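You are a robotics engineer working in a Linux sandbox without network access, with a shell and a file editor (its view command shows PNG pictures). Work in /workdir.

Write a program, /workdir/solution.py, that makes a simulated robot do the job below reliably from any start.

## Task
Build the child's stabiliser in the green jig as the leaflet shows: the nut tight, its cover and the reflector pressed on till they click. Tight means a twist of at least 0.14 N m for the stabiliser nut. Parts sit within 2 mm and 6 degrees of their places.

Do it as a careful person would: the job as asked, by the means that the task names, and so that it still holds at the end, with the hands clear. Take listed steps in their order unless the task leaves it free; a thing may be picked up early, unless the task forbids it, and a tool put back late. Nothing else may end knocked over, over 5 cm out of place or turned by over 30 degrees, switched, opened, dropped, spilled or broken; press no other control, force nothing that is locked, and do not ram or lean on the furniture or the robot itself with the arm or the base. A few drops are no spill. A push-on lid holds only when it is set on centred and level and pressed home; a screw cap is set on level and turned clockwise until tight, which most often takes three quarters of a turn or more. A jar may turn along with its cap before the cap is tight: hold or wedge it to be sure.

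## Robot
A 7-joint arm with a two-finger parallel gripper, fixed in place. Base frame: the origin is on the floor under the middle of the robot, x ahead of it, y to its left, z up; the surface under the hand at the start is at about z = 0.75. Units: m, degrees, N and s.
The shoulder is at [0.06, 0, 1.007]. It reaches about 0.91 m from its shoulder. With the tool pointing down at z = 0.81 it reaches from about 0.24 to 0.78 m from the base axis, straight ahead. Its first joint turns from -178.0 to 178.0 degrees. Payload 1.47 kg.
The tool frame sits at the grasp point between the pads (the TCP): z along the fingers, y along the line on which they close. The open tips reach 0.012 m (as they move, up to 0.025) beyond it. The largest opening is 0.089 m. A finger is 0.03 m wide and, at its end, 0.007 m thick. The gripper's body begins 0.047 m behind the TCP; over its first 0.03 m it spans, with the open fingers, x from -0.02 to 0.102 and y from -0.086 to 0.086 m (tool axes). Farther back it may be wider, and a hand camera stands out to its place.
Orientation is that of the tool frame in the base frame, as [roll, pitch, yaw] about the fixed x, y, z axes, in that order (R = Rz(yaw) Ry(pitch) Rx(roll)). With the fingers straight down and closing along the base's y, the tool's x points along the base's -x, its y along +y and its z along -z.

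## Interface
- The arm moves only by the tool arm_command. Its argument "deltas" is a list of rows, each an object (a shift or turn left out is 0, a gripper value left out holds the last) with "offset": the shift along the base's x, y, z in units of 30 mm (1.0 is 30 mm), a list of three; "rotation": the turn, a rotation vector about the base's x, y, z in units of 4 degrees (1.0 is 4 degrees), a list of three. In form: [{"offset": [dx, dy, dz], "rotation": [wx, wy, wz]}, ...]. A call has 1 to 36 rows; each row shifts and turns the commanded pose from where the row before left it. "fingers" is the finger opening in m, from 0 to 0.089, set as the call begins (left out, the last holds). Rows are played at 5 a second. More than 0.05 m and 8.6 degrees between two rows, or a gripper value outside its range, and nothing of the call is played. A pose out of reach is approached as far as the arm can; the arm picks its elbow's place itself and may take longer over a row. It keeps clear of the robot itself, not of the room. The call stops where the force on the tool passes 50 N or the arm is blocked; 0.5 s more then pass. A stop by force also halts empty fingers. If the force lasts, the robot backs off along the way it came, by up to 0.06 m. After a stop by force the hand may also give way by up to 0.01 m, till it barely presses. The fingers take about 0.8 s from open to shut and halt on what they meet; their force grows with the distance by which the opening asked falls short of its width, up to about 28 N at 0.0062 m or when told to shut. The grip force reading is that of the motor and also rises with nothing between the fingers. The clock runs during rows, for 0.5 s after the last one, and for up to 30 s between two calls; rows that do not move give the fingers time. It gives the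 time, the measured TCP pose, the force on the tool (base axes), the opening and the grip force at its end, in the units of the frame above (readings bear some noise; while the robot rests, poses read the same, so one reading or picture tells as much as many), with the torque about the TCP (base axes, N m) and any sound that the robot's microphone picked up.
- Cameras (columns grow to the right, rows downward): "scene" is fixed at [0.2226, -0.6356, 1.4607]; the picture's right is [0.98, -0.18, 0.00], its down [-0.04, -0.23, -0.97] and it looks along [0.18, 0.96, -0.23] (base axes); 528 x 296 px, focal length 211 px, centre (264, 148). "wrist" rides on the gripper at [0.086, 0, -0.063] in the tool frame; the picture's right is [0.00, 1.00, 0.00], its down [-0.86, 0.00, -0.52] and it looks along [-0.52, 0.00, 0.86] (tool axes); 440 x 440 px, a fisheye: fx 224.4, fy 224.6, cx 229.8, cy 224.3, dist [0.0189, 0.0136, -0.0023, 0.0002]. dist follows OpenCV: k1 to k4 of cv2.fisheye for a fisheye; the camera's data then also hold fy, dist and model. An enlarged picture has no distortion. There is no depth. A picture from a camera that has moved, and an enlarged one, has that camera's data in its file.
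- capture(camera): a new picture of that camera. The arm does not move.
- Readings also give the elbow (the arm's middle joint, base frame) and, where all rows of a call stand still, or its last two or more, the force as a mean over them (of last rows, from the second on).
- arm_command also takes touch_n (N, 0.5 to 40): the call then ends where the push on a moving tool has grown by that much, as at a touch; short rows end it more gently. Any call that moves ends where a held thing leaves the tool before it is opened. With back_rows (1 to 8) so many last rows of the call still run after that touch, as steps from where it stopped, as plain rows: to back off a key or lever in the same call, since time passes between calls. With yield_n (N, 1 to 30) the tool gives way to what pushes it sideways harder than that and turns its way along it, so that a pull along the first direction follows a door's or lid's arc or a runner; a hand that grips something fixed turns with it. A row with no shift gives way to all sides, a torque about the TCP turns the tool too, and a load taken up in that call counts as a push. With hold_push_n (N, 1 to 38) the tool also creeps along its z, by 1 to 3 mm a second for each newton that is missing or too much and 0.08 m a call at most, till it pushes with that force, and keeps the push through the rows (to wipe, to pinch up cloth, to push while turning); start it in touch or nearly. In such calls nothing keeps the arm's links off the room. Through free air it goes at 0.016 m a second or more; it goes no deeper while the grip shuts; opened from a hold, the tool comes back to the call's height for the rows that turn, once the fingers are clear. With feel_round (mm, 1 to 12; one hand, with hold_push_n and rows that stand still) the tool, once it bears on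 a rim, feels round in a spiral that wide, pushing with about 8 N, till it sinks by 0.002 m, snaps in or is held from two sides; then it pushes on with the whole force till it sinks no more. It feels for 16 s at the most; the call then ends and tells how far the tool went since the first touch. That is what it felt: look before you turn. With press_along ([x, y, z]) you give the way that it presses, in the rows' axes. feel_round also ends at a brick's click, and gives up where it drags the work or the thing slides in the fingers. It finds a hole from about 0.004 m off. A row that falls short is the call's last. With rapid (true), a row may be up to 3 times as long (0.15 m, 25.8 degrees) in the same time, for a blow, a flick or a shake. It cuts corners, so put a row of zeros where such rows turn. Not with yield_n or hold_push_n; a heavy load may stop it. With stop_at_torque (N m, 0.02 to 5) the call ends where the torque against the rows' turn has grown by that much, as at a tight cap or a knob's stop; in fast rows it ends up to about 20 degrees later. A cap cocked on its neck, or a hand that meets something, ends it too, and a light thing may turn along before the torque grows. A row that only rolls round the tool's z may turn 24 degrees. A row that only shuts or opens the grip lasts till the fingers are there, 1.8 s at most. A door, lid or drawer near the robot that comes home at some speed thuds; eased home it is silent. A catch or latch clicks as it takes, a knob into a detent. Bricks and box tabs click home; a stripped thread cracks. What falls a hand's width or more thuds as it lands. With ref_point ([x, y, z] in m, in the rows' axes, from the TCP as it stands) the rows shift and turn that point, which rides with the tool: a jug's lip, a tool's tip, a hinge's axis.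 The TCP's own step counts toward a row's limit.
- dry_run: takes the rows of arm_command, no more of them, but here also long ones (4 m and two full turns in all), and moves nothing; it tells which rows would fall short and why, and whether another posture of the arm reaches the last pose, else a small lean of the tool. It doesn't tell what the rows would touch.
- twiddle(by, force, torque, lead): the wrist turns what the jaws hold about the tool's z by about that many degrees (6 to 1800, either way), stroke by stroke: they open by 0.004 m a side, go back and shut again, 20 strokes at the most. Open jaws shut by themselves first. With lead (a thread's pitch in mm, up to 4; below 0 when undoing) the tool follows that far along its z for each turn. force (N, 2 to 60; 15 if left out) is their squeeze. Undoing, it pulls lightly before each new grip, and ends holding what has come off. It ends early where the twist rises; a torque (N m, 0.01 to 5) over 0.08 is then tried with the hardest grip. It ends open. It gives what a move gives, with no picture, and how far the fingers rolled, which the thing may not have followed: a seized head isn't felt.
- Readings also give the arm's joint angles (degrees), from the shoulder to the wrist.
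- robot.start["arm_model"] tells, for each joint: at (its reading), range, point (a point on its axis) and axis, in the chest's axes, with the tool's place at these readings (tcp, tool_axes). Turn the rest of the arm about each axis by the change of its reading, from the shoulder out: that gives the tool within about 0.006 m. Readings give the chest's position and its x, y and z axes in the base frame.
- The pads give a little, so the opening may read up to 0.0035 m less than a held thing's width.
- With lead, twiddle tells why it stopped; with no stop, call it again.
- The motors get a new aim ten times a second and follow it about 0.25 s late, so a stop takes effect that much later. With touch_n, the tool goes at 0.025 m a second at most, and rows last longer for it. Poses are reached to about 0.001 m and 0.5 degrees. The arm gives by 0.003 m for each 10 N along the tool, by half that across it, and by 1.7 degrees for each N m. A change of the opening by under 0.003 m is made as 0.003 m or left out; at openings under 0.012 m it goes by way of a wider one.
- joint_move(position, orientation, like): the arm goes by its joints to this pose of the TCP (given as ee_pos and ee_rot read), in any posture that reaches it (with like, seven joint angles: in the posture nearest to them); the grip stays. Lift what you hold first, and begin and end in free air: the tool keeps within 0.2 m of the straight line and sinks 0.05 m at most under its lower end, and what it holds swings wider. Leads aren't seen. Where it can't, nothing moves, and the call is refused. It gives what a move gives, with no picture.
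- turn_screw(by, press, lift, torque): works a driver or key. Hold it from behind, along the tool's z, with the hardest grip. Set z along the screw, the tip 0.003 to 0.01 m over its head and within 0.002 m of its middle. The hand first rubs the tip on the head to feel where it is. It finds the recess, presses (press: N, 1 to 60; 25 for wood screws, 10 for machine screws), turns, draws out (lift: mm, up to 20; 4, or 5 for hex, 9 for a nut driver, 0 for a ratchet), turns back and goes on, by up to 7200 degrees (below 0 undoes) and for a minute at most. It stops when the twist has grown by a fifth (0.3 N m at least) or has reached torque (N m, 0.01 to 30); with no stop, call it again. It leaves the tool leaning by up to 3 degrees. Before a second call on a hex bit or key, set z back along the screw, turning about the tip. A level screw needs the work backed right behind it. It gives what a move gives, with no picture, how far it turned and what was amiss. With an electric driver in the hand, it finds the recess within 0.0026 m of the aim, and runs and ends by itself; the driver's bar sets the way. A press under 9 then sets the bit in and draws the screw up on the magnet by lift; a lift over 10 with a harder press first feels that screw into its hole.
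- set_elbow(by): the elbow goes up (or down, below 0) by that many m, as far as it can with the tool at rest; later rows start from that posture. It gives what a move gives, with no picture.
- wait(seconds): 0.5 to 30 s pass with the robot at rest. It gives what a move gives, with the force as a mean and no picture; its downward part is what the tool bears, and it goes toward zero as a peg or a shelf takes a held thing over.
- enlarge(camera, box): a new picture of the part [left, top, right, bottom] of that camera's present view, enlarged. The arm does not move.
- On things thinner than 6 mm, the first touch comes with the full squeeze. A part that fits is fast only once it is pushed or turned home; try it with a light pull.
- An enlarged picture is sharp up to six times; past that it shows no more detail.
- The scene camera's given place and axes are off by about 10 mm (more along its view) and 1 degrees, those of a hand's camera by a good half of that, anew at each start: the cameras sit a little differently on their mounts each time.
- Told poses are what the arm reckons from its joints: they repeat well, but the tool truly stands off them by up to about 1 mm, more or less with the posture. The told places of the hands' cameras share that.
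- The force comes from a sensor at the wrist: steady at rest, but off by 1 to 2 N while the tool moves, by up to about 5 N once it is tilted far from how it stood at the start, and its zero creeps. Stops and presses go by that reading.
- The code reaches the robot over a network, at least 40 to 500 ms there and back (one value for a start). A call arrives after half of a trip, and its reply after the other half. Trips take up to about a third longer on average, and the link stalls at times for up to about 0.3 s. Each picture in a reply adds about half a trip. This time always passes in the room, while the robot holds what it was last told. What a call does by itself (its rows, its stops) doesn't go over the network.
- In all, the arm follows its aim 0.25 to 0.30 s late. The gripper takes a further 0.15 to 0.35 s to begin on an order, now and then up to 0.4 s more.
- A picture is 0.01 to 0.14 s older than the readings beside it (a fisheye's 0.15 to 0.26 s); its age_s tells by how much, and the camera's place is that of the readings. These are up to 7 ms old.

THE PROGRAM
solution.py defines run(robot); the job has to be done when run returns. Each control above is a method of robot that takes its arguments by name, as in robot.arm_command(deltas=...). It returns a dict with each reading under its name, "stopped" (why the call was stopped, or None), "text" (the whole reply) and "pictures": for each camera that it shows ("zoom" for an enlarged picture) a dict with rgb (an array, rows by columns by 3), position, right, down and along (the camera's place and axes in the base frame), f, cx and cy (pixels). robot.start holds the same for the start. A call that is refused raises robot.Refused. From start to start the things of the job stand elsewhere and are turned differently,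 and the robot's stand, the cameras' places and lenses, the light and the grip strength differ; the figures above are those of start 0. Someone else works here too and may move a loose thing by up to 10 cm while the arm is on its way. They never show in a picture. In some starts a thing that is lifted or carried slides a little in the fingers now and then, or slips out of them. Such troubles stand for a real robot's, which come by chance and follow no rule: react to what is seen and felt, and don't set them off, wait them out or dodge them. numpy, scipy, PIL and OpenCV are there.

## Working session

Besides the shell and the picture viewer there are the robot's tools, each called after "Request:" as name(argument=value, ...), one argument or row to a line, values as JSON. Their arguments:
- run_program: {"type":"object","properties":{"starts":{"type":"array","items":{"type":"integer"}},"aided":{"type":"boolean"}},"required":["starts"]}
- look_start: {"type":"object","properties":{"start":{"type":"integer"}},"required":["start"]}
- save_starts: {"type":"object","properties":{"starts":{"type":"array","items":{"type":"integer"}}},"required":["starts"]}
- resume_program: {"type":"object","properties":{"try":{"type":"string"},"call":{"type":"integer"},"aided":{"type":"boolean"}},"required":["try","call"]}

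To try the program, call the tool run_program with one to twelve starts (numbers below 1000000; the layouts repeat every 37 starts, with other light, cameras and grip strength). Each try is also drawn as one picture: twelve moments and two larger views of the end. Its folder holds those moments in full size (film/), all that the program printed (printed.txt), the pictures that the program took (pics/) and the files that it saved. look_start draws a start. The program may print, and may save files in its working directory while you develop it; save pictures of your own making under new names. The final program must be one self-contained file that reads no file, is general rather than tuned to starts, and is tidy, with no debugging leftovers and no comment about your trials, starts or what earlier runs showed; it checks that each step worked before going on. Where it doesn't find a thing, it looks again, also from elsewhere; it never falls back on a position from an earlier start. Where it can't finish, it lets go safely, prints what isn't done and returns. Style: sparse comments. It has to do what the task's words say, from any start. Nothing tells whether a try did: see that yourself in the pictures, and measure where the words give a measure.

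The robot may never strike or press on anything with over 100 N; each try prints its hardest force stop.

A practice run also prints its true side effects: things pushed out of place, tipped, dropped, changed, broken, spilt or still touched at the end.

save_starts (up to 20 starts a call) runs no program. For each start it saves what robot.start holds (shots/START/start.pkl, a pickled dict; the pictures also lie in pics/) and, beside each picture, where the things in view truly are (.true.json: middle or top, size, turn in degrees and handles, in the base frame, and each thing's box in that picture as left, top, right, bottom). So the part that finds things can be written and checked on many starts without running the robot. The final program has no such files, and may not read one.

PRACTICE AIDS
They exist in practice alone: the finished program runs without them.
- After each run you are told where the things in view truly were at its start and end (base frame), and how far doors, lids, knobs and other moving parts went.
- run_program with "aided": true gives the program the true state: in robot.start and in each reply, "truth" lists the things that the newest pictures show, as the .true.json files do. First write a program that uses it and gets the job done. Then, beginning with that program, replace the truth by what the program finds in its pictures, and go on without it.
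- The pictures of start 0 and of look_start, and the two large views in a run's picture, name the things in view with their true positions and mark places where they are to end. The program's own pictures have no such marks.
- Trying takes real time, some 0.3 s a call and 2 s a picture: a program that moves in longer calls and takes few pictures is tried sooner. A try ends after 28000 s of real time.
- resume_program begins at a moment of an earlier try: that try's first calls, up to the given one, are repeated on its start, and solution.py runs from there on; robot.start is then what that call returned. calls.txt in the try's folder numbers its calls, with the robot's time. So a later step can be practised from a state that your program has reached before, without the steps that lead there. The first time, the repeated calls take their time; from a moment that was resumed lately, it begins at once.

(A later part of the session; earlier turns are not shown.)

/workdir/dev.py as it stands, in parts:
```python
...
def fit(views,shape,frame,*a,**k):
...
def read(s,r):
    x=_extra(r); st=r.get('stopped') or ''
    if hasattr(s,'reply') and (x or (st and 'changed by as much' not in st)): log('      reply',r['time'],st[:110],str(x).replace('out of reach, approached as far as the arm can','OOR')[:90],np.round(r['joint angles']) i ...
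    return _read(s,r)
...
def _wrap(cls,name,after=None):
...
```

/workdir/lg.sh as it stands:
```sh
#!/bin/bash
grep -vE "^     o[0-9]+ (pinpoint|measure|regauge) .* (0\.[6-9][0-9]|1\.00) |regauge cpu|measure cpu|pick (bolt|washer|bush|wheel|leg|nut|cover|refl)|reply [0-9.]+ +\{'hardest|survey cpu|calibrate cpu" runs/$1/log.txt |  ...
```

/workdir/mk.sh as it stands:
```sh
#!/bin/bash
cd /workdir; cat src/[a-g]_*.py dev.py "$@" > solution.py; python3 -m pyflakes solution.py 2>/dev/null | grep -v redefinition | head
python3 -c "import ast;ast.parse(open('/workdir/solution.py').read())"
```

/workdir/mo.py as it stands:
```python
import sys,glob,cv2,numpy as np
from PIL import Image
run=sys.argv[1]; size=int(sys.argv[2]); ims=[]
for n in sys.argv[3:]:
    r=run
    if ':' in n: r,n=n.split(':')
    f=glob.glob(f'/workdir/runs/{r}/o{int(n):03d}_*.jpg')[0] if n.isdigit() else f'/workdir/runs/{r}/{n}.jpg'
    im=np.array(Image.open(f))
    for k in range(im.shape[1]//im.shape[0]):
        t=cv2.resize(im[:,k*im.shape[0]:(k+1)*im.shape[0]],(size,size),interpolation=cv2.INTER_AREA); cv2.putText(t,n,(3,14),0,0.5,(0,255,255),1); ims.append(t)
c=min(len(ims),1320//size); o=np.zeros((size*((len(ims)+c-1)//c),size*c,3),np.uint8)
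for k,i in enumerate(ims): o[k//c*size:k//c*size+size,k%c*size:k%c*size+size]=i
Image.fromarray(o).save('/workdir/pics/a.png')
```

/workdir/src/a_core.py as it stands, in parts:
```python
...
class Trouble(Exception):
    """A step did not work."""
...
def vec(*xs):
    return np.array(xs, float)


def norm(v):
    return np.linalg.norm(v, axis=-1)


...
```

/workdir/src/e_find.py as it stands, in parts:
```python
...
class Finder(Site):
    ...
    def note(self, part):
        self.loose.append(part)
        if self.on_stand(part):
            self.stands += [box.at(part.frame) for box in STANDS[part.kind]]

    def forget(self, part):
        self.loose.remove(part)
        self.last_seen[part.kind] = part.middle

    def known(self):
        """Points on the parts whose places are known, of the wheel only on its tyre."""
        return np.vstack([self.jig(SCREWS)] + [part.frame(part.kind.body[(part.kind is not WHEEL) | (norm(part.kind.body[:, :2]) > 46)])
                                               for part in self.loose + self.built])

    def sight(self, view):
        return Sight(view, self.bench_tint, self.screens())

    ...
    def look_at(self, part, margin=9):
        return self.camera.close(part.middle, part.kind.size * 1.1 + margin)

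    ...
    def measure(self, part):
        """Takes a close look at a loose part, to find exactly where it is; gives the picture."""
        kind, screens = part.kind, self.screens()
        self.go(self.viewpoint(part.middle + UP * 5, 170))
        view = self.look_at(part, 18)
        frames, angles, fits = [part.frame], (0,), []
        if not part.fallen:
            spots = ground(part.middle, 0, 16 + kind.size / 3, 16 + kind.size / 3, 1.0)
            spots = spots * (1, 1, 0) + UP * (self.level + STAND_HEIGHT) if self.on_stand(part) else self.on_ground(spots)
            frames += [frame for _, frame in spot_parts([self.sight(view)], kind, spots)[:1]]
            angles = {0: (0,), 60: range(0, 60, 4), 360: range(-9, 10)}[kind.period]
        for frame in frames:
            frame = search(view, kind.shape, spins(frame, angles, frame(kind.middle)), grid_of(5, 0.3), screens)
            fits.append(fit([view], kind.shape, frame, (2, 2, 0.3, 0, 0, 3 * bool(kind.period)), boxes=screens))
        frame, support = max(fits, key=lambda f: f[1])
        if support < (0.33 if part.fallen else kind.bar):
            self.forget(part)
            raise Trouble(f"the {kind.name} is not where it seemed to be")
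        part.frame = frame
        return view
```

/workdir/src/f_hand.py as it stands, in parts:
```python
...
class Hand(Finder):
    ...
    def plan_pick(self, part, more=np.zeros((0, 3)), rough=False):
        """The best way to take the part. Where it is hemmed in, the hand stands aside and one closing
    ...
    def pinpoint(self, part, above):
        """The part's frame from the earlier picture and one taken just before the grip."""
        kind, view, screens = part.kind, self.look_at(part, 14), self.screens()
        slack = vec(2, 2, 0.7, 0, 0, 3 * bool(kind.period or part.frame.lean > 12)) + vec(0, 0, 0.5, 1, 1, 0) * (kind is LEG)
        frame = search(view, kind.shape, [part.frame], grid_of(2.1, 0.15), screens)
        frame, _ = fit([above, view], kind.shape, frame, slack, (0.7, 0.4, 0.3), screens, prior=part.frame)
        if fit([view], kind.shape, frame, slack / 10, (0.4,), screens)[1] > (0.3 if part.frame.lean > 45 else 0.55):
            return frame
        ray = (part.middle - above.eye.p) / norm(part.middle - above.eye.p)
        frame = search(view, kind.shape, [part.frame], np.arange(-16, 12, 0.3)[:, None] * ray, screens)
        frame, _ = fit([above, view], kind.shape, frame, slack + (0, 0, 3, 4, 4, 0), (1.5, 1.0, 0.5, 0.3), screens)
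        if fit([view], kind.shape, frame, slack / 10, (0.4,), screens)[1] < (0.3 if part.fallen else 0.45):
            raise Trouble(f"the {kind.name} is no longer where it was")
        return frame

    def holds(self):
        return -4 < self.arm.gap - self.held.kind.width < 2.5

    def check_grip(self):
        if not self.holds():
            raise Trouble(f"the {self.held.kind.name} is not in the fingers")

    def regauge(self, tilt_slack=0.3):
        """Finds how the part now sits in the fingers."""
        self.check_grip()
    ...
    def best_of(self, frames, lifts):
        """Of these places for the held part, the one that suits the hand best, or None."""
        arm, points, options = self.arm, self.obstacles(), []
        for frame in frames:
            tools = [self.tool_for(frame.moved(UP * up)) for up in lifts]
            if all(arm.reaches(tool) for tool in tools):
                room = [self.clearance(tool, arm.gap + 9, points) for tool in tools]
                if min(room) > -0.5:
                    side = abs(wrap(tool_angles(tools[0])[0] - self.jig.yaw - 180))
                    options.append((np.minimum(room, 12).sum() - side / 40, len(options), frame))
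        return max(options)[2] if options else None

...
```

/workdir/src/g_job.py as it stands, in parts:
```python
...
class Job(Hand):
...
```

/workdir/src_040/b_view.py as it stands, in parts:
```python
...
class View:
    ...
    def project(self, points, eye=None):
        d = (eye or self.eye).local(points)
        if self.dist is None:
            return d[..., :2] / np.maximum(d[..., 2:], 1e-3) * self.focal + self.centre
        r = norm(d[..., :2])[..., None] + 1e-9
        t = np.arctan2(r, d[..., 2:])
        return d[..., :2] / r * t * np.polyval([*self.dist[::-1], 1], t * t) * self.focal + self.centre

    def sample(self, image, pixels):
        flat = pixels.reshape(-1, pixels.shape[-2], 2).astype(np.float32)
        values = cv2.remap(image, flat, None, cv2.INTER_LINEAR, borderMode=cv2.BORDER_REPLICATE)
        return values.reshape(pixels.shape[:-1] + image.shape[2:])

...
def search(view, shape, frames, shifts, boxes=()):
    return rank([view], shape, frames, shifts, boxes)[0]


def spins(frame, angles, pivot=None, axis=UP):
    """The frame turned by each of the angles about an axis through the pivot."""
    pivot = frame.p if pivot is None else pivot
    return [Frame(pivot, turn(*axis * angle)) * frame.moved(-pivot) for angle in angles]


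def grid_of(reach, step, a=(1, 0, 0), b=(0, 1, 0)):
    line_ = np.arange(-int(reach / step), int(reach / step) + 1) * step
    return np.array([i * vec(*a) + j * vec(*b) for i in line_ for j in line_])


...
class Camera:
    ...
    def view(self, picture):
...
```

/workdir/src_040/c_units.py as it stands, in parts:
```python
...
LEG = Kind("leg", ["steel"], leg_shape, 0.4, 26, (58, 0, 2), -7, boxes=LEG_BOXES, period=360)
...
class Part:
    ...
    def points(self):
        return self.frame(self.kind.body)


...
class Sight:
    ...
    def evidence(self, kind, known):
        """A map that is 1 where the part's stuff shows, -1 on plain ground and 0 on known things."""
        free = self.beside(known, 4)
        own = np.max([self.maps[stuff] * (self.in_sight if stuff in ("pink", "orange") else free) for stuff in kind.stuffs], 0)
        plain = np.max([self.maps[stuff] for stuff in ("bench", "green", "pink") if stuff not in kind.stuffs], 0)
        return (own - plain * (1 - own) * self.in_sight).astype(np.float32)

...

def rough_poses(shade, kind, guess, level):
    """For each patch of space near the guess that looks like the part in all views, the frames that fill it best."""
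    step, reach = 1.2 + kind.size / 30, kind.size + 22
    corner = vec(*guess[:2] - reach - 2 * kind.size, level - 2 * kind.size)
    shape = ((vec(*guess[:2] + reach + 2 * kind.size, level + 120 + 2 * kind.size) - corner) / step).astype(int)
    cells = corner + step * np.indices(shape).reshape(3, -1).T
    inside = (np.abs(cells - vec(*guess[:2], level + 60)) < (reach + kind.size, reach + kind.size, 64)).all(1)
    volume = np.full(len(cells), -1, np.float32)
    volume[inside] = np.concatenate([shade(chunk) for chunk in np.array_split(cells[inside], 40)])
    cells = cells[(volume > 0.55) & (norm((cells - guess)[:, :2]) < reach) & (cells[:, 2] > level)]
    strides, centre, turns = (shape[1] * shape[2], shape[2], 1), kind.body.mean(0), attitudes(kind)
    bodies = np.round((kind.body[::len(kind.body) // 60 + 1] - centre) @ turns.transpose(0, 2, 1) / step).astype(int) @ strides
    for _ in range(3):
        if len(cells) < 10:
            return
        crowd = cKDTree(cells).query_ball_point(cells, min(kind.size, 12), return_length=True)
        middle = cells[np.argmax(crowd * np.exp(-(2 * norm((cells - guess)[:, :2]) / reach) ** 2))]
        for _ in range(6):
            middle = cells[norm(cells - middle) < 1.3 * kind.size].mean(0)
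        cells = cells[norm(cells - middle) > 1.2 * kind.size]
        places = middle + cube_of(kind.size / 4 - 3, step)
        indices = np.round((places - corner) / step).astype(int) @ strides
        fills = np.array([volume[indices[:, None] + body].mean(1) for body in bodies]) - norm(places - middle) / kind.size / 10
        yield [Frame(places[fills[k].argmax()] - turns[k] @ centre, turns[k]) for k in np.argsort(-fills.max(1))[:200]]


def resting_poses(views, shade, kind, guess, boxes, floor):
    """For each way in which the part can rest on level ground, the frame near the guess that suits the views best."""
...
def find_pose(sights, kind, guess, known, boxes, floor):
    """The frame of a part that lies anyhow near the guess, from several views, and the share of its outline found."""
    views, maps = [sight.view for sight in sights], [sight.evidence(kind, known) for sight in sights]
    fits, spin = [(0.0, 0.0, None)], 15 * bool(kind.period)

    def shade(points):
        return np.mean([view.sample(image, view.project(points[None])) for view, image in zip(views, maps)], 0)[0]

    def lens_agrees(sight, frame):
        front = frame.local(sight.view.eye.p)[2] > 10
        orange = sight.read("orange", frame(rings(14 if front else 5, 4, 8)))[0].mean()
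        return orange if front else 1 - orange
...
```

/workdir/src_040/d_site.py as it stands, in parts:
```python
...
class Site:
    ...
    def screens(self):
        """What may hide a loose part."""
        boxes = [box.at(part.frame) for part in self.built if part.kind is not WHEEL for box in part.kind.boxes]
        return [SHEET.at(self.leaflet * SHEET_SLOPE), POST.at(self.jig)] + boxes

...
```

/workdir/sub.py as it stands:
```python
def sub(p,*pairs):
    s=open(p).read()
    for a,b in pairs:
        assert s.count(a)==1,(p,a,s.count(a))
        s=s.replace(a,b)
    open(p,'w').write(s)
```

```bash
cd /workdir; python3 mo.py 042_start16 420 15 16 17 18 19 end; cat dev.py | head -150
```

```text
import pickle,time
np.set_printoptions(precision=1,suppress=True,linewidth=190)
_log=open('log.txt','w')
def log(*a): print(*a,file=_log,flush=True)
_fit=fit; _n=[0]
def _draw(view,pts,img):
    for p in view.project(pts):
        if np.isfinite(p).all() and abs(p).max()<5000: cv2.circle(img,(int(round(p[0]*8)),int(round(p[1]*8))),6,(255,0,0),-1,cv2.LINE_AA,3)
def dump(v): return dict(rgb=v.rgb,told=(v.told.p,v.told.R),eye=(v.eye.p,v.eye.R),tool=(v.tool.p,v.tool.R),gap=v.gap,focal=v.focal,centre=v.centre,dist=v.dist)
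import sys
def fit(views,shape,frame,*a,**k):
    F,s=_fit(views,shape,frame,*a,**k)
    if shape not in (jig_shape,sheet_shape,socket_shape) and sys._getframe(1).f_code.co_name!='<genexpr>':
        v=views[-1]; img=v.rgb.copy(); _draw(v,F(v.outline(shape,F)[::2,:3]),img); _n[0]+=1
        who=sys._getframe(1).f_code.co_name
        cv2.imwrite(f'o{_n[0]:03d}_{shape.__self__.name}_{who}_{int(s*100)}.jpg',img[...,::-1])
        pickle.dump((dump(v),(frame.p,frame.R),(F.p,F.R)),open(f'v{_n[0]:03d}.pkl','wb'))
        log(f'     o{_n[0]:03d} {who} {shape.__self__.name} {s:.2f}',JOB[0].jig.local(F.p),f'lean {F.lean:.0f} moved',JOB[0].arm.tool.R.T@(F.p-frame.p))
    return F,s
JOB=[None]
def _extra(r):
    known=('time','ee_pos','ee_rot','wrist_force','mean force','ft_torque','finger_gap','grasp_force','joint angles','elbow','chest position','chest axes','text','pictures','truth','stopped','stops so far')
    return {k:v for k,v in r.items() if k not in known and 'joints allow' not in k and 'stopped in' not in k}
_play=Arm.play
def play(s,steps,**k):
    ok=_play(s,steps,**k); j=JOB[0]
    if j and j.jig and ('touch_n' in k or 'hold_push_n' in k) and (not ok or 'hold_push_n' in k or k['touch_n']>10):
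        log('      push',k.get('touch_n','feel'),'foot' if j.held else 'tip',j.jig.local((s.tool*j.grip).p if j.held else s.tool(0,0,tip_depth(s.gap))),'F',s.force,'gap',round(s.gap,1))
    return ok
Arm.play=play
_read=Arm.read
def read(s,r):
    x=_extra(r); st=r.get('stopped') or ''
    if hasattr(s,'reply') and (x or (st and 'changed by as much' not in st)): log('      reply',r['time'],st[:110],str(x).replace('out of reach, approached as far as the arm can','OOR')[:90],np.round(r['joint angles']) if 'reach' in str(x) else '')
    return _read(s,r)
Arm.read=read
def _plain(x):
    if isinstance(x,Kind): return ('K',x.name)
    if isinstance(x,Step): return ('S',x.name)
    if isinstance(x,(Frame,Box,Part,Arm,Camera,Job,View)): return ('O',type(x).__name__,{k:_plain(v) for k,v in vars(x).items() if k not in ('robot','reply','smooth') and not (k=='arm' and isinstance(x,Camera))})
    if isinstance(x,list): return [_plain(v) for v in x]
    if isinstance(x,dict): return ('D',[(_plain(k),_plain(v)) for k,v in x.items()])
    return x
_k=[0]
def snap(s):
    _k[0]+=1; pickle.dump(_plain(s),open(f's{_k[0]}.pkl','wb')); return f's{_k[0]}'
def _wrap(cls,name,after=None):
    f=getattr(cls,name)
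    def g(s,*a,**k):
        JOB[0]=s; t=time.process_time()
        if not after: log(f'[{s.arm.reply["time"]:.0f}s] {name}',*[getattr(x,'name',None) or x.kind.name for x in a])
        try: r=f(s,*a,**k)
        except (Trouble,Lost) as e: log('  TROUBLE in',name,e,snap(s) if not hasattr(e,'s') else ''); e.s=1; raise
        if after: log(f'  {name} cpu {time.process_time()-t:.1f}',after(s,r,*a))
        return r
    setattr(cls,name,g)
for _m in ('insert','pick','put_down','seek','press_home','drag'): _wrap(Job,_m)
_wrap(Job,'plan_drag',lambda s,r,*a:r and (np.round(tool_angles(r[0])),s.jig.R.T@r[1]))
_wrap(Job,'calibrate',lambda s,r:(s.jig.p,round(s.jig.yaw,1)))
_wrap(Job,'survey',lambda s,r,*a:' '.join(p.kind.name[:4]+str(s.jig.local(p.frame.p).round().astype(int).tolist()).replace(' ','')+(f'^{p.frame.lean:.0f}' if p.frame.lean>1 else '') for p in s.loose)+f' clutter {len(s.clutter)} bulk {len(s.bulk)}')
_wrap(Job,'plan_pick',lambda s,r,p,*a:p.kind.name+' '+(f'angles {np.round(tool_angles(r[0]))} gap {r[1]} room {r[2]:.1f}{" ROUGH"*r[3]} pad {r[0].local(p.frame(p.kind.grip))}' if r else 'None'))
_sight=Finder.map_bench
def map_bench(s,sights):
    pickle.dump(dict(views=[dump(x.view) for x in sights],jig=(s.jig.p,s.jig.R),leaflet=(s.leaflet.p,s.leaflet.R),tint=s.bench_tint,built=[(p.kind.name,p.frame.p,p.frame.R) for p in s.built]),open(f'survey{_n[0]}.pkl','wb'))
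    return _sight(s,sights)
Finder.map_bench=map_bench
NAMES={'stabiliser axle bolt':'bolt','stabiliser washer':'washer','brass wheel bush':'bush','pink stabiliser wheel':'wheel','white stabiliser leg':'leg','stabiliser nut':'nut','black nut cover':'cover','round orange reflector':'reflector'}
TRUTH=[[]]
_init=Arm.__init__
def _arm_init(s,robot):
    en=robot.enlarge
    def enlarge(**k):
        r=en(**k); TRUTH[0]=r.get('truth') or []; return r
    robot.enlarge=enlarge; _init(s,robot)
Arm.__init__=_arm_init
def _true(s,part):
    t=[x for x in TRUTH[0] if NAMES.get(x['name'])==part.kind.name]
    if not t: return ''
    x=min(t,key=lambda x:norm(vec(*x['centre'])*1e3-part.middle))
    return f"true-est {vec(*x['centre'])*1e3-part.middle} tilt {x['tilt']} est {part.frame.lean:.0f}"
_wrap(Job,'measure',lambda s,r,p:_true(s,p))
_wrap(Job,'regauge',lambda s,r,*a:_true(s,s.held)+f' gap {s.arm.gap:.1f}')

_fp=find_pose
def find_pose(sights,kind,guess,known,boxes,floor):
    F,sup=_fp(sights,kind,guess,known,boxes,floor); j=JOB[0]; level=j.level; _n[0]+=1; ims=[]
    for x in sights:
        img=x.view.rgb.copy()
        if F: _draw(x.view,F(x.view.outline(kind.outline,F)[::2,:3]),img)
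        ims.append(img)
    cv2.imwrite(f'o{_n[0]:03d}_{kind.name}_locate_{int(sup*100)}.jpg',np.hstack(ims)[...,::-1])
    pickle.dump(dict(views=[dump(x.view) for x in sights],kind=kind.name,guess=guess,known=known,boxes=[(b.span,b.frame.p,b.frame.R) for b in boxes],level=level,tint=j.bench_tint,truth=TRUTH[0]),open(f'l{_n[0]:03d}.pkl','wb'))
    log(f'     o{_n[0]:03d} LOCATE {kind.name} guess',j.jig.local(guess),f'{sup:.2f}',*((j.jig.local(F(kind.middle)),_true(j,Part(kind,F)) or f'lean {F.lean:.0f}') if F else ()))
    return F,sup
_wrap(Job,'plan_rest',lambda s,r:f'{s.jig.local(r.p)} lean {r.lean:.0f} tool {np.round(tool_angles(s.tool_for(r)))}')
_sc=Job.stand_clear
def stand_clear(s):
    _sc(s)
    if s.jig:
        try:
            s.arm.fingers(OPEN); s.go(s.viewpoint(s.jig(30,0,60),150,s.jig.R@vec(0,-95,0))); cv2.imwrite('end.jpg',s.camera.close(s.jig(40,0,55),110).rgb[...,::-1])
            log('END',s.arm.clicks,*[f"{NAMES[x['name']]}{s.jig.local(vec(*x['centre'])*1e3).round(1).tolist()}" for x in TRUTH[0] if x['name'] in NAMES])
        except Trouble: pass
Job.stand_clear=stand_clear

_tg=Arm.tangled
def tangled(s):
    t=_tg(s); d=s.joints[4:]-s.wrist_angles(s.tool)
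    if t or abs(d[2])>25: log('      POSTURE',t,s.joints.round(),s.wrist_angles(s.tool).round())
    return t
Arm.tangled=tangled

_re=Arm.raise_elbow
def raise_elbow(s):
    r=s.reply; _re(s)
    if s.reply is not r: log('      ELBOW',r['elbow'],s.reply['elbow'],np.round(r['joint angles']),s.joints.round(),'dt %.1f'%(s.reply['time']-r['time']),'moved',vec(*s.reply['ee_pos'])*1e3-vec(*r['ee_pos'])*1e3)
Arm.raise_elbow=raise_elbow
ATTEMPTS=7
```

View /workdir/pics/a.png

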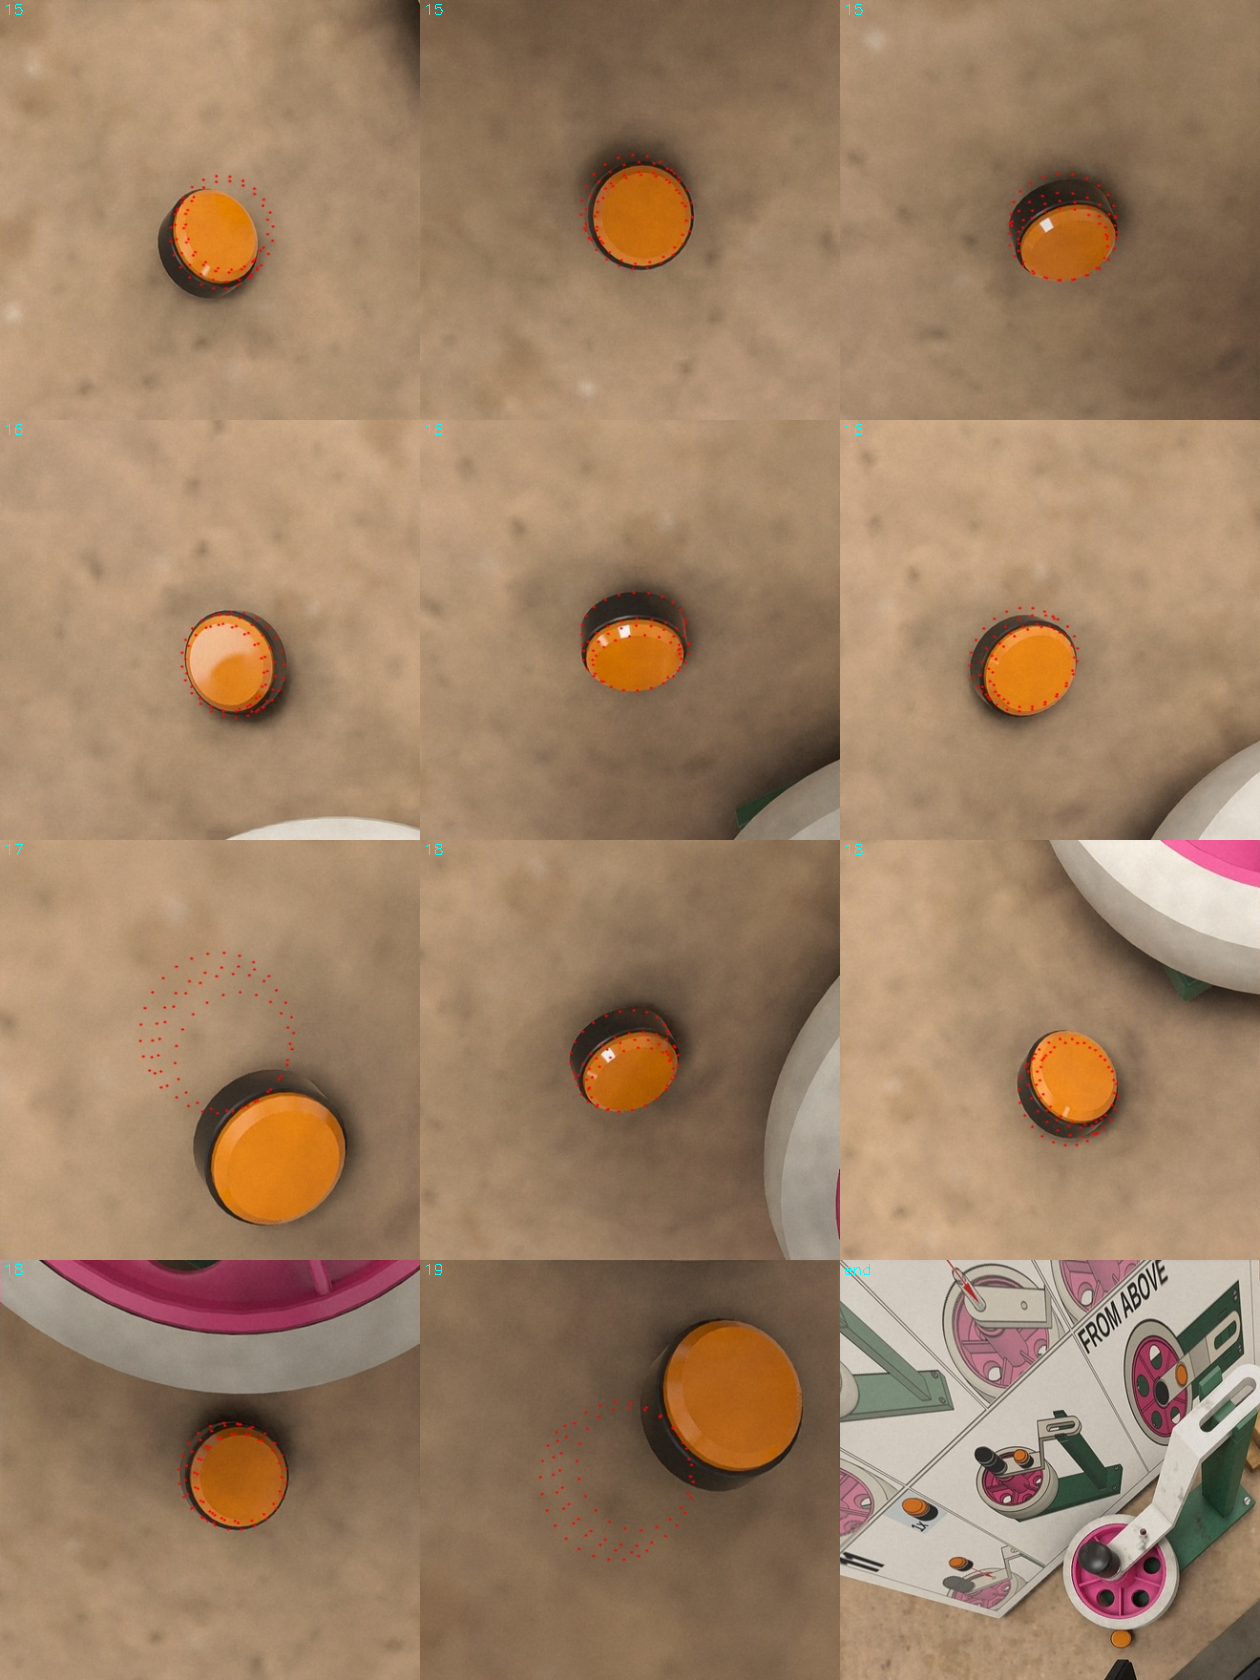

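```bash
cd /workdir; cp -r src src_042; cat > e1.py <<'E'
from sub import sub
sub('src/c_units.py',
('''def rough_poses(shade,''','''def shader(sights, kind, known):
    """A function that tells how much points in space look like the part, in the mean of the views."""
    maps = [(sight.view, sight.evidence(kind, known)) for sight in sights]
    return lambda points: np.mean([view.sample(image, view.project(points[None])) for view, image in maps], 0)[0]


def rough_poses(shade,'''),
('''    views, maps = [sight.view for sight in sights], [sight.evidence(kind, known) for sight in sights]
''','''    views, shade = [sight.view for sight in sights], shader(sights, kind, known)
'''),
('''    def shade(points):
        return np.mean([view.sample(image, view.project(points[None])) for view, image in zip(views, maps)], 0)[0]

''',''))
sub('src/e_find.py',
('''        view = self.look_at(part, 18)
        frames, angles, fits = [part.frame], (0,), []
''','''        view = self.look_at(part, 24 if part.fallen else 18)
        frames, angles = [part.frame], (0,)

        def best_of(frames):
            starts = [search(view, kind.shape, spins(frame, angles, frame(kind.middle)), grid_of(5, 0.3), screens) for frame in frames]
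            fits = [fit([view], kind.shape, frame, (2, 2, 0.3, 0, 0, 3 * bool(kind.period)), boxes=screens) for frame in starts]
            return max(fits, key=lambda f: f[1], default=(None, 0))

'''),
('''        for frame in frames:
            frame = search(view, kind.shape, spins(frame, angles, frame(kind.middle)), grid_of(5, 0.3), screens)
            fits.append(fit([view], kind.shape, frame, (2, 2, 0.3, 0, 0, 3 * bool(kind.period)), boxes=screens))
        frame, support = max(fits, key=lambda f: f[1])
        if support < (0.33 if part.fallen else kind.bar):
            self.forget(part)
            raise Trouble(f"the {kind.name} is not where it seemed to be")
''','''        frame, support = best_of(frames)
        if support < (0.33 if part.fallen else kind.bar):
            self.forget(part)
            if part.fallen:  # it may have rolled on
                frame, support = best_of(resting_poses([view], shader([self.sight(view)], kind, self.known()), kind, part.middle, screens, self.on_ground))
            if support < kind.bar:
                raise Trouble(f"the {kind.name} is not where it seemed to be")
            self.note(part)
'''))
sub('src/f_hand.py',
('''        kind, view, screens = part.kind, self.look_at(part, 14), self.screens()
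        slack = vec(2, 2, 0.7, 0, 0, 3 * bool(kind.period or part.frame.lean > 12)) + vec(0, 0, 0.5, 1, 1, 0) * (kind is LEG)
        frame = search(view, kind.shape, [part.frame], grid_of(2.1, 0.15), screens)
        frame, _ = fit([above, view], kind.shape, frame, slack, (0.7, 0.4, 0.3), screens, prior=part.frame)
        if fit([view], kind.shape, frame, slack / 10, (0.4,), screens)[1] > (0.3 if part.frame.lean > 45 else 0.55):
            return frame
        ray = (part.middle - above.eye.p) / norm(part.middle - above.eye.p)
        frame = search(view, kind.shape, [part.frame], np.arange(-16, 12, 0.3)[:, None] * ray, screens)
        frame, _ = fit([above, view], kind.shape, frame, slack + (0, 0, 3, 4, 4, 0), (1.5, 1.0, 0.5, 0.3), screens)
        if fit([view], kind.shape, frame, slack / 10, (0.4,), screens)[1] < (0.3 if part.fallen else 0.45):
            raise Trouble(f"the {kind.name} is no longer where it was")
        return frame
''','''        kind, view, screens = part.kind, self.look_at(part, 14), self.screens()
        slack = vec(2, 2, 0.7, 0, 0, 3 * bool(kind.period or part.frame.lean > 12)) + vec(0, 0, 0.5, 1, 1, 0) * (kind is LEG)

        def support(frame):
            return fit([view], kind.shape, frame, slack / 10, (0.4,), screens)[1]

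        frame = search(view, kind.shape, [part.frame], grid_of(2.1, 0.15), screens)
        frame, _ = fit([above, view], kind.shape, frame, slack, (0.7, 0.4, 0.3), screens, prior=part.frame)
        if support(frame) > (0.3 if part.frame.lean > 45 else 0.55):
            return frame
        # It lies at another height than it seemed, or it has rolled a little.
        ray = (part.middle - above.eye.p) / norm(part.middle - above.eye.p)
        frame = search(view, kind.shape, [part.frame], np.arange(-16, 12, 0.3)[:, None] * ray, screens)
        frame, _ = fit([above, view], kind.shape, frame, slack + (0, 0, 3, 4, 4, 0), (1.5, 1.0, 0.5, 0.3), screens)
        rolled = search(view, kind.shape, [part.frame], grid_of(10, 0.3), screens)
        rolled, _ = fit([view], kind.shape, rolled, slack * (1, 1, 0.3, 1, 1, 3), (0.7, 0.4, 0.3), screens)
        if part.frame.lean > 12 and support(rolled) > max(0.45, support(frame) + 0.1):
            return rolled
        if support(frame) < (0.3 if part.fallen else 0.45):
            raise Trouble(f"the {kind.name} is no longer where it was")
        return frame
'''))
E
python3 e1.py; sed -i "s/sys._getframe(1).f_code.co_name!='<genexpr>'/sys._getframe(1).f_code.co_name not in ('<genexpr>',)/" dev.py; python3 - <<'E'
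import re
s=open('/workdir/dev.py').read()
s=s.replace("_wrap(Job,'plan_pick',lambda s,r,p,*a:p.kind","_pp=Job.plan_pick\n_wrap(Job,'plan_pick',lambda s,r,p,*a:p.kind")
s=s.replace("_sight=Finder.map_bench","_pp2=Job.plan_pick\ndef plan_pick(s,*a,**k): return (_pp if sys._getframe(1).f_code.co_name=='handy' else _pp2)(s,*a,**k)\nJob.plan_pick=plan_pick\n_sight=Finder.map_bench")
open('/workdir/dev.py','w').write(s)
E
./rs.sh 042_start16 4 1 3
```

```text
[1138s] pick reflector   TROUBLE in measure the reflector is not where it seemed to be s4
['416 1135.1 s enlarge', '417 1137.5 s arm_command', '418 1137.7 s enlarge', '419 1166.3 s arm_command', '420 1166.5 s enlarge', '421 1167.8 s wait', '422 1169.3 s arm_command', '423 1172.4 s arm_command', '424 1172.5 s enlarge', '425 1175.6 s arm_command', '426 1175.7 s enlarge', '427 1179.3 s arm_command', '428 1179.4 s enlarge', '429 1182.3 s arm_command', '430 1182.4 s enlarge']
```

Request:
resume_program(
  try="042_start16",
  call=421,
  aided=true,
)

```text
start 16: the program ran to its end; ended at 1271 s after 38 calls; force stops 0; side effects: none; picture: runs/043_start16/film.png
truly, at the start (base frame, m): stabiliser axle bolt middle [0.554, 0.299, 0.782], turned -103.0 degrees; stabiliser washer middle [0.619, 0.256, 0.771], turned -55.0 degrees; brass wheel bush middle [0.492, 0.314, 0.767], turned -13.0 degrees; pink stabiliser wheel middle [0.367, 0.803, 0.766], turned -9.0 degrees; stabiliser washer middle [0.644, 0.219, 0.771], turned -55.0 degrees; white stabiliser leg middle [0.669, 0.306, 0.79], turned -48.0 degrees; stabiliser washer middle [0.67, 0.182, 0.771], turned -55.0 degrees; stabiliser nut middle [0.38, 0.536, 0.754], turned 172.0 degrees; black nut cover middle [0.439, 0.416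, 0.759], turned -142.0 degrees
truly, at the end (base frame, m): pink stabiliser wheel middle [0.459, 0.488, 0.788], turned 2.0 degrees; white stabiliser leg middle [0.514, 0.434, 0.828], turned -45.0 degrees; stabiliser washer middle [0.46, 0.487, 0.813], turned -3.0 degrees; black nut cover middle [0.46, 0.488, 0.824], turned -76.0 degrees; round orange reflector middle [0.49, 0.458, 0.814], turned 9.0 degrees; stabiliser leaflet middle [0.62, 0.567, 0.883], turned -46.0 degrees; leg rest middle [0.662, 0.306, 0.778], turned -51.0 degrees; washer peg board middle [0.645, 0.219, 0.762], turned -56.0 degrees; reflector rest middle [0.778, 0.325, 0.756], turned -45.0 degrees
ok
```

```bash
cd /workdir; ./lg.sh 043_start16 200 | tail -25; ./mk.sh
```

```text
[1169s] seek reflector
 o001 LOCATE reflector guess [-125.7 -16.3 0.] 0.59 [-124.4 -15.7 6.9] true-est [-0.1 0.6 0.] tilt 0 est 11
 o002 best_of reflector 0.62 [-124.3 -16.6 -0.5] lean 11 moved [-0.2 0.2 0.]
 plan_pick cpu 0.2 reflector angles [-155. 0.] gap 37 room 8.0 pad [0. 0. 20.9]
 o003 pinpoint reflector 0.54 [-122.5 -15.3 -0.5] lean 11 moved [-0.1 -0.1 -0.]
 o004 support reflector 0.55 [-122.4 -15.3 -0.5] lean 11 moved [-0. -0.1 -0.]
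[1236s] insert reflector
 push 4 foot [42.5 0.6 57.4] F [0.6 -0.3 1.6] gap 22.9
 reply 1257.2 {'heard': 'snap'} 
 push 30 foot [42.6 0.7 56.4] F [-5.1 -7.5 19.1] gap 22.9
 o008 find_on_axis reflector 0.85 [42.9 -0. 56.4] lean 0 moved [-0.2 -0. 0.5]
[1261s] press_home reflector
END 2 wheel[-1.2, -0.7, 37.9] leg[75.8, -0.1, 77.9] washer[0.2, -0.7, 62.9] cover[-0.5, 0.0, 73.9] reflector[41.9, -0.0, 63.9]
```

Request:
run_program(
  starts=[20,21,22,23,24,25],
)

```text
start 20: the program ran to its end; ended at 834 s after 301 calls; force stops 0; side effects: none; picture: runs/044_start20/film.png
truly, at the start (base frame, m): stabiliser axle bolt middle [0.286, 0.561, 0.782], turned 168.0 degrees; brass wheel bush middle [0.202, 0.655, 0.767], turned 105.0 degrees; pink stabiliser wheel middle [0.34, 0.791, 0.766], turned -69.0 degrees; white stabiliser leg middle [0.707, 0.273, 0.79], turned -43.0 degrees; stabiliser nut middle [0.338, 0.602, 0.754], turned 87.0 degrees; black nut cover middle [0.28, 0.696, 0.759], turned -33.0 degrees
truly, at the end (base frame, m): pink stabiliser wheel middle [0.459, 0.488, 0.788], turned -27.0 degrees; stabiliser washer middle [0.46, 0.488, 0.807], turned -13.0 degrees; white stabiliser leg middle [0.514, 0.433, 0.828], turned -45.0 degrees; stabiliser washer middle [0.46, 0.487, 0.813], turned 26.0 degrees; black nut cover middle [0.46, 0.488, 0.824], turned -28.0 degrees; round orange reflector middle [0.49, 0.458, 0.814], turned 160.0 degrees; stabiliser leaflet middle [0.62, 0.568, 0.883], turned -46.0 degrees; washer peg board middle [0.644, 0.222, 0.762], turned -31.0 degrees; leg rest middle [0.703, 0.277, 0.778], turned -43.0 degrees; reflector rest middle [0.778, 0.325, 0.756], turned -45.0 degrees
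The stabiliser is built.

start 21: the program ran to its end; ended at 802 s after 297 calls; force stops 0; side effects: none; picture: runs/044_start21/film.png
truly, at the start (base frame, m): stabiliser axle bolt middle [0.43, 0.282, 0.782], turned 4.0 degrees; stabiliser washer middle [0.502, 0.257, 0.771], turned -52.0 degrees; brass wheel bush middle [0.213, 0.594, 0.767], turned -47.0 degrees; pink stabiliser wheel middle [0.27, 0.745, 0.766], turned 69.0 degrees; stabiliser washer middle [0.53, 0.222, 0.771], turned -52.0 degrees; white stabiliser leg middle [0.583, 0.279, 0.79], turned -43.0 degrees; stabiliser washer middle [0.558, 0.187, 0.771], turned -52.0 degrees; stabiliser nut middle [0.319, 0.357, 0.754], turned -115.0 degrees; black nut cover middle [0.294, 0.527, 0.759], turned 13.0 degrees; round orange reflector middle [0.415, 0.393, 0.765], turned -97.0 degrees; stabiliser leaflet middle [0.521, 0.535, 0.883], turned -45.0 degrees; washer peg board middle [0.53, 0.222, 0.762], turned -52.0 degrees; leg rest middle [0.579, 0.283, 0.778], turned -43.0 degrees
truly, at the end (base frame, m): pink stabiliser wheel middle [0.354, 0.453, 0.788], turned 90.0 degrees; stabiliser washer middle [0.353, 0.453, 0.807], turned -19.0 degrees; white stabiliser leg middle [0.408, 0.399, 0.828], turned -45.0 degrees; stabiliser washer middle [0.354, 0.452, 0.813], turned 2.0 degrees; black nut cover middle [0.354, 0.452, 0.824], turned 19.0 degrees; round orange reflector middle [0.384, 0.422, 0.814], turned -60.0 degrees; stabiliser leaflet middle [0.521, 0.535, 0.883], turned -45.0 degrees; washer peg board middle [0.53, 0.222, 0.762], turned -52.0 degrees; leg rest middle [0.579, 0.283, 0.778], turned -43.0 degrees; reflector rest middle [0.672, 0.29,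 0.756], turned -45.0 degrees; hand brush middle [0.778, 0.212, 0.789], turned 50.0 degrees
The stabiliser is built.

start 22: the program ran to its end; ended at 2220 s after 624 calls; force stops 0; side effects: none; picture: runs/044_start22/film.png
truly, at the start (base frame, m): stabiliser axle bolt middle [0.442, 0.386, 0.782], turned -65.0 degrees; stabiliser washer middle [0.663, 0.186, 0.771], turned -41.0 degrees; brass wheel bush middle [0.348, 0.528, 0.767], turned -109.0 degrees; pink stabiliser wheel middle [0.41, 0.655, 0.766], turned -70.0 degrees; stabiliser washer middle [0.697, 0.157, 0.771], turned -41.0 degrees; white stabiliser leg middle [0.753, 0.228, 0.79], turned -39.0 degrees; stabiliser nut middle [0.583, 0.434, 0.754], turned -167.0 degrees; black nut cover middle [0.53, 0.301, 0.759], turned -46.0 degrees
truly, at the end (base frame, m): pink stabiliser wheel middle [0.53, 0.417, 0.788], turned -39.0 degrees; stabiliser washer middle [0.53, 0.417, 0.807], turned -18.0 degrees; white stabiliser leg middle [0.584, 0.363, 0.828], turned -45.0 degrees; stabiliser washer middle [0.53, 0.417, 0.813], turned 27.0 degrees; black nut cover middle [0.53, 0.417, 0.824], turned -171.0 degrees; washer peg board middle [0.697, 0.157, 0.762], turned -41.0 degrees; stabiliser leaflet middle [0.698, 0.5, 0.883], turned -45.0 degrees; leg rest middle [0.748, 0.231, 0.778], turned -39.0 degrees; reflector rest middle [0.849, 0.254, 0.756], turned -45.0 degrees
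reflector: the fingers cannot close on the reflector where it lay
reflector: the fingers cannot close on the reflector where it lay
reflector: the fingers cannot close on the reflector where it lay
reflector: the fingers cannot close on the reflector where it lay
reflector: the fingers cannot close on the reflector where it lay
reflector: the fingers cannot close on the reflector where it lay
reflector: the fingers cannot close on the reflector where it lay
Not done: reflector (reflector: too many attempts)

start 23: the program ran to its end; ended at 4135 s after 1224 calls; force stops 0; side effects: none; picture: runs/044_start23/film.png
truly, at the start (base frame, m): stabiliser axle bolt middle [0.311, 0.421, 0.782], turned -87.0 degrees; stabiliser washer middle [0.456, 0.176, 0.771], turned -40.0 degrees; brass wheel bush middle [0.248, 0.416, 0.767], turned -21.0 degrees; pink stabiliser wheel middle [0.222, 0.675, 0.766], turned 118.0 degrees; white stabiliser leg middle [0.595, 0.19, 0.79], turned -46.0 degrees; stabiliser nut middle [0.312, 0.361, 0.754], turned -80.0 degrees; black nut cover middle [0.06, 0.608, 0.759], turned 30.0 degrees; round orange reflector middle [0.513, 0.312, 0.757], turned 76.0 degrees; stabiliser leaflet middle [0.521, 0.464, 0.883], turned -45.0 degrees
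truly, at the end (base frame, m): pink stabiliser wheel middle [0.353, 0.383, 0.788], turned 108.0 degrees; stabiliser washer middle [0.354, 0.382, 0.807], turned -11.0 degrees; white stabiliser leg middle [0.408, 0.328, 0.828], turned -45.0 degrees; stabiliser washer middle [0.354, 0.381, 0.813], turned 28.0 degrees; black nut cover middle [0.354, 0.382, 0.824], turned 44.0 degrees; round orange reflector middle [0.384, 0.352, 0.814], turned 69.0 degrees; stabiliser leaflet middle [0.521, 0.464, 0.883], turned -45.0 degrees; washer peg board middle [0.491, 0.147, 0.762], turned -40.0 degrees; leg rest middle [0.591, 0.194, 0.778], turned -46.0 degrees; reflector rest middle [0.672, 0.219, 0.756], turned -45.0 degrees; hand brush middle [0.778, 0.142, 0.789], turned 50.0 degrees
cover: the cover is not where it seemed to be
cover: the cover is no longer where it was
reflector: the reflector is not where it seemed to be
reflector: the reflector does not stay upright
reflector: the reflector does not stay upright
The stabiliser is built.

start 24: the program ran to its end; ended at 2750 s after 741 calls; force stops 0; side effects: none; picture: runs/044_start24/film.png
truly, at the start (base frame, m): stabiliser axle bolt middle [0.452, 0.298, 0.782], turned 172.0 degrees; stabiliser washer middle [0.542, 0.183, 0.771], turned -40.0 degrees; brass wheel bush middle [0.346, 0.404, 0.767], turned -93.0 degrees; pink stabiliser wheel middle [0.21, 0.632, 0.766], turned 34.0 degrees; stabiliser washer middle [0.577, 0.154, 0.771], turned -40.0 degrees; white stabiliser leg middle [0.613, 0.216, 0.79], turned -48.0 degrees; stabiliser washer middle [0.611, 0.125, 0.771], turned -40.0 degrees; stabiliser nut middle [0.262, 0.472, 0.754], turned 46.0 degrees; black nut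 cover middle [0.29, 0.525, 0.759], turned -132.0 degrees; round orange reflector middle [0.719, 0.248, 0.759], turned 122.0 degrees
truly, at the end (base frame, m): pink stabiliser wheel middle [0.388, 0.417, 0.788], turned 52.0 degrees; white stabiliser leg middle [0.443, 0.363, 0.828], turned -45.0 degrees; stabiliser washer middle [0.389, 0.417, 0.813], turned 27.0 degrees; black nut cover middle [0.389, 0.417, 0.824], turned -123.0 degrees; round orange reflector middle [0.631, 0.19, 0.765], turned -127.0 degrees; stabiliser leaflet middle [0.531, 0.508, 0.883], turned -45.0 degrees; washer peg board middle [0.577, 0.154, 0.762], turned -40.0 degrees; leg rest middle [0.609, 0.22, 0.778], turned -48.0 degrees; reflector rest middle [0.739, 0.261, 0.756], turned -47.0 degrees
reflector: the reflector is not where it seemed to be
reflector: the reflector is not where it seemed to be
reflector: the reflector is not where it seemed to be
reflector: the reflector is not where it seemed to be
reflector: the fingers cannot close on the reflector where it lay
reflector: the reflector is not where it seemed to be
reflector: the move ended early
Not done: reflector (reflector: too many attempts)

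start 25: the program ran to its end; ended at 953 s after 311 calls; force stops 0; side effects: none; picture: runs/044_start25/film.png
truly, at the start (base frame, m): stabiliser axle bolt middle [0.768, -0.134, 0.782], turned 59.0 degrees; stabiliser washer middle [0.643, -0.308, 0.771], turned -86.0 degrees; brass wheel bush middle [0.652, 0.1, 0.767], turned -41.0 degrees; pink stabiliser wheel middle [0.781, 0.321, 0.766], turned -158.0 degrees; stabiliser washer middle [0.646, -0.353, 0.771], turned -86.0 degrees; white stabiliser leg middle [0.752, -0.338, 0.79], turned -94.0 degrees; stabiliser washer middle [0.649, -0.398, 0.771], turned -86.0 degrees; black nut cover middle [0.745, 0.116, 0.759], turned 169.0 degrees; round orange reflector middle [0.745, -0.069, 0.765], turned 52.0 degrees
truly, at the end (base frame, m): stabiliser axle bolt middle [0.72, -0.03, 0.794], turned 31.0 degrees; pink stabiliser wheel middle [0.72, -0.03, 0.788], turned -108.0 degrees; stabiliser washer middle [0.72, -0.03, 0.807], turned -55.0 degrees; white stabiliser leg middle [0.73, -0.325, 0.772], turned -119.0 degrees; stabiliser washer middle [0.649, -0.397, 0.771], turned -86.0 degrees; stabiliser nut middle [0.671, -0.109, 0.754], turned 7.0 degrees; black nut cover middle [0.745, 0.116, 0.759], turned 169.0 degrees; round orange reflector middle [0.676, 0.168, 0.757], turned 37.0 degrees; stabiliser leaflet middle [0.897, -0.09, 0.883], turned -90.0 degrees; washer peg board middle [0.645, -0.353, 0.762], turned -86.0 degrees; leg rest middle [0.748, -0.322, 0.778], turned -96.0 degrees; reflector rest middle [0.83, -0.37, 0.756], turned -90.0 degrees
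leg: the fingers cannot close on the leg where it lay
leg: the fingers cannot close on the leg where it lay
leg: the fingers cannot close on the leg where it lay
leg: the fingers cannot close on the leg where it lay
leg: the fingers cannot close on the leg where it lay
leg: the fingers cannot close on the leg where it lay
leg: the fingers cannot close on the leg where it lay
Not done: leg, third washer, nut, cover, reflector (leg: too many attempts)
```

```bash
cd /workdir; ./lg.sh 044_start22 200 | grep -n "" | sed -n '1,6p;/pick reflector/,$p' | head -90
```

```text
1: o001 best_of nut 1.00 [25.8 48.6 0.1] lean 0 moved [0.2 0. -0.1]
2: o002 best_of nut 1.00 [25.8 48.6 0.1] lean 0 moved [0.1 0.2 -0.1]
3: plan_pick cpu 1.3 nut angles [-117. 0.] gap 31 room 5.8 pad [9. -0. 21.1]
4: o004 support nut 0.99 [24.9 48.9 0.8] lean 0 moved [0. 0. -0.]
5:[128s] put_down
6: plan_rest cpu 0.1 [-117. 1. 0.] lean 0 tool [139. -0.]
```

```bash
cd /workdir; ./lg.sh 044_start25 200 | tail -n 62 | head -70
```

```text
 plan_pick cpu 0.0 leg None
[425s] drag leg
 plan_drag cpu 0.2 (array([-30., 20.]), array([-21.7, 12.5, 0.]))
 push 4 tip [367.2 39.2 63.2] F [-1.1 0.7 -0.1] gap 0.0
 push feel tip [349.8 51.2 63.3] F [-2.7 -3.4 6.1] gap 0.0
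 TROUBLE in pick the fingers cannot close on the leg where it lay s1
[447s] seek leg
 o049 LOCATE leg guess [302.5 49.4 0.] 0.88 [294.9 42.1 40.4] lean 1
 o050 best_of leg 0.96 [218.9 46. 20.3] lean 0 moved [0.5 -0.3 -0.2]
 o051 best_of leg 0.96 [218.9 46. 20.3] lean 0 moved [0.4 -0.3 -0.2]
 plan_pick cpu 0.0 leg None
 plan_pick cpu 0.0 leg None
[566s] drag leg
 plan_drag cpu 1.3 (array([-30., 20.]), array([-28.9, -34.5, 0.]))
 push 4 tip [332.8 43.7 64.9] F [-1.5 0.5 0.8] gap 0.0
 push feel tip [305.5 10.1 47.7] F [-0.9 0.4 -0.1] gap 0.0
 TROUBLE in pick the fingers cannot close on the leg where it lay s2
[590s] seek leg
 o052 LOCATE leg guess [304. 33.7 0.] 0.84 [295.2 39. 39.9] lean 1
 o053 best_of leg 0.93 [219.2 47.3 20.8] lean 1 moved [0.6 -0.2 -0.4]
 plan_pick cpu 0.0 leg None
 plan_pick cpu 0.0 leg None
[640s] drag leg
 plan_drag cpu 0.2 (array([-30., 20.]), array([-21.7, -12.5, 0.]))
 push 4 tip [353.8 44.6 62.5] F [-1.6 0.8 1.] gap 0.0
 push feel tip [336.4 34.8 62.7] F [1.2 -4.1 6.] gap 0.0
 TROUBLE in pick the fingers cannot close on the leg where it lay s3
[662s] seek leg
 o054 LOCATE leg guess [289. 29.1 0.] 0.89 [284.9 30.4 40.4] lean 0
 o055 best_of leg 0.94 [210.2 45.3 20.5] lean 0 moved [0.3 -0.4 -0.]
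 plan_pick cpu 0.0 leg None
 plan_pick cpu 0.0 leg None
[714s] drag leg
 plan_drag cpu 1.4 (array([-30., 20.]), array([-28.9, -34.5, 0.]))
 push 4 tip [343. 31.5 62.7] F [-1.5 0.7 0.7] gap 0.0
 push feel tip [315. -2.3 37.8] F [-0.7 0.4 -0.3] gap 0.0
 TROUBLE in pick the fingers cannot close on the leg where it lay s4
[739s] seek leg
 o056 LOCATE leg guess [276.1 19.4 0.] 0.70 [286.5 13.9 23.] lean 25
 o057 best_of leg 0.88 [218.5 51. 36.2] lean 25 moved [0.4 0.1 0.3]
 plan_pick cpu 0.0 leg None
 plan_pick cpu 0.0 leg None
[789s] drag leg
 plan_drag cpu 1.3 (array([-30., 10.]), array([0., -45., 0.]))
 TROUBLE in pick the fingers cannot close on the leg where it lay s5
[806s] seek leg
 o058 LOCATE leg guess [282.2 20.1 0.] 0.69 [288.3 12.8 22.1] lean 24
 o059 best_of leg 0.82 [220.5 50.6 35.] lean 24 moved [0.5 0.1 -0.1]
 plan_pick cpu 0.0 leg None
 plan_pick cpu 0.0 leg None
[857s] drag leg
 plan_drag cpu 1.3 (array([-30., 10.]), array([-15.4, -42.3, 0.]))
 TROUBLE in pick the fingers cannot close on the leg where it lay s6
[873s] seek leg
 o060 LOCATE leg guess [289.7 12.1 0.] 0.74 [292.3 10. 21.8] lean 24
 o061 best_of leg 0.90 [224.7 47.8 34.9] lean 24 moved [0.1 0.1 -0.4]
 plan_pick cpu 0.0 leg None
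 plan_pick cpu 0.0 leg None
[923s] drag leg
 plan_drag cpu 1.3 (array([-30., 10.]), array([-15.4, -42.3, 0.]))
 TROUBLE in pick the fingers cannot close on the leg where it lay s7
END 0
```

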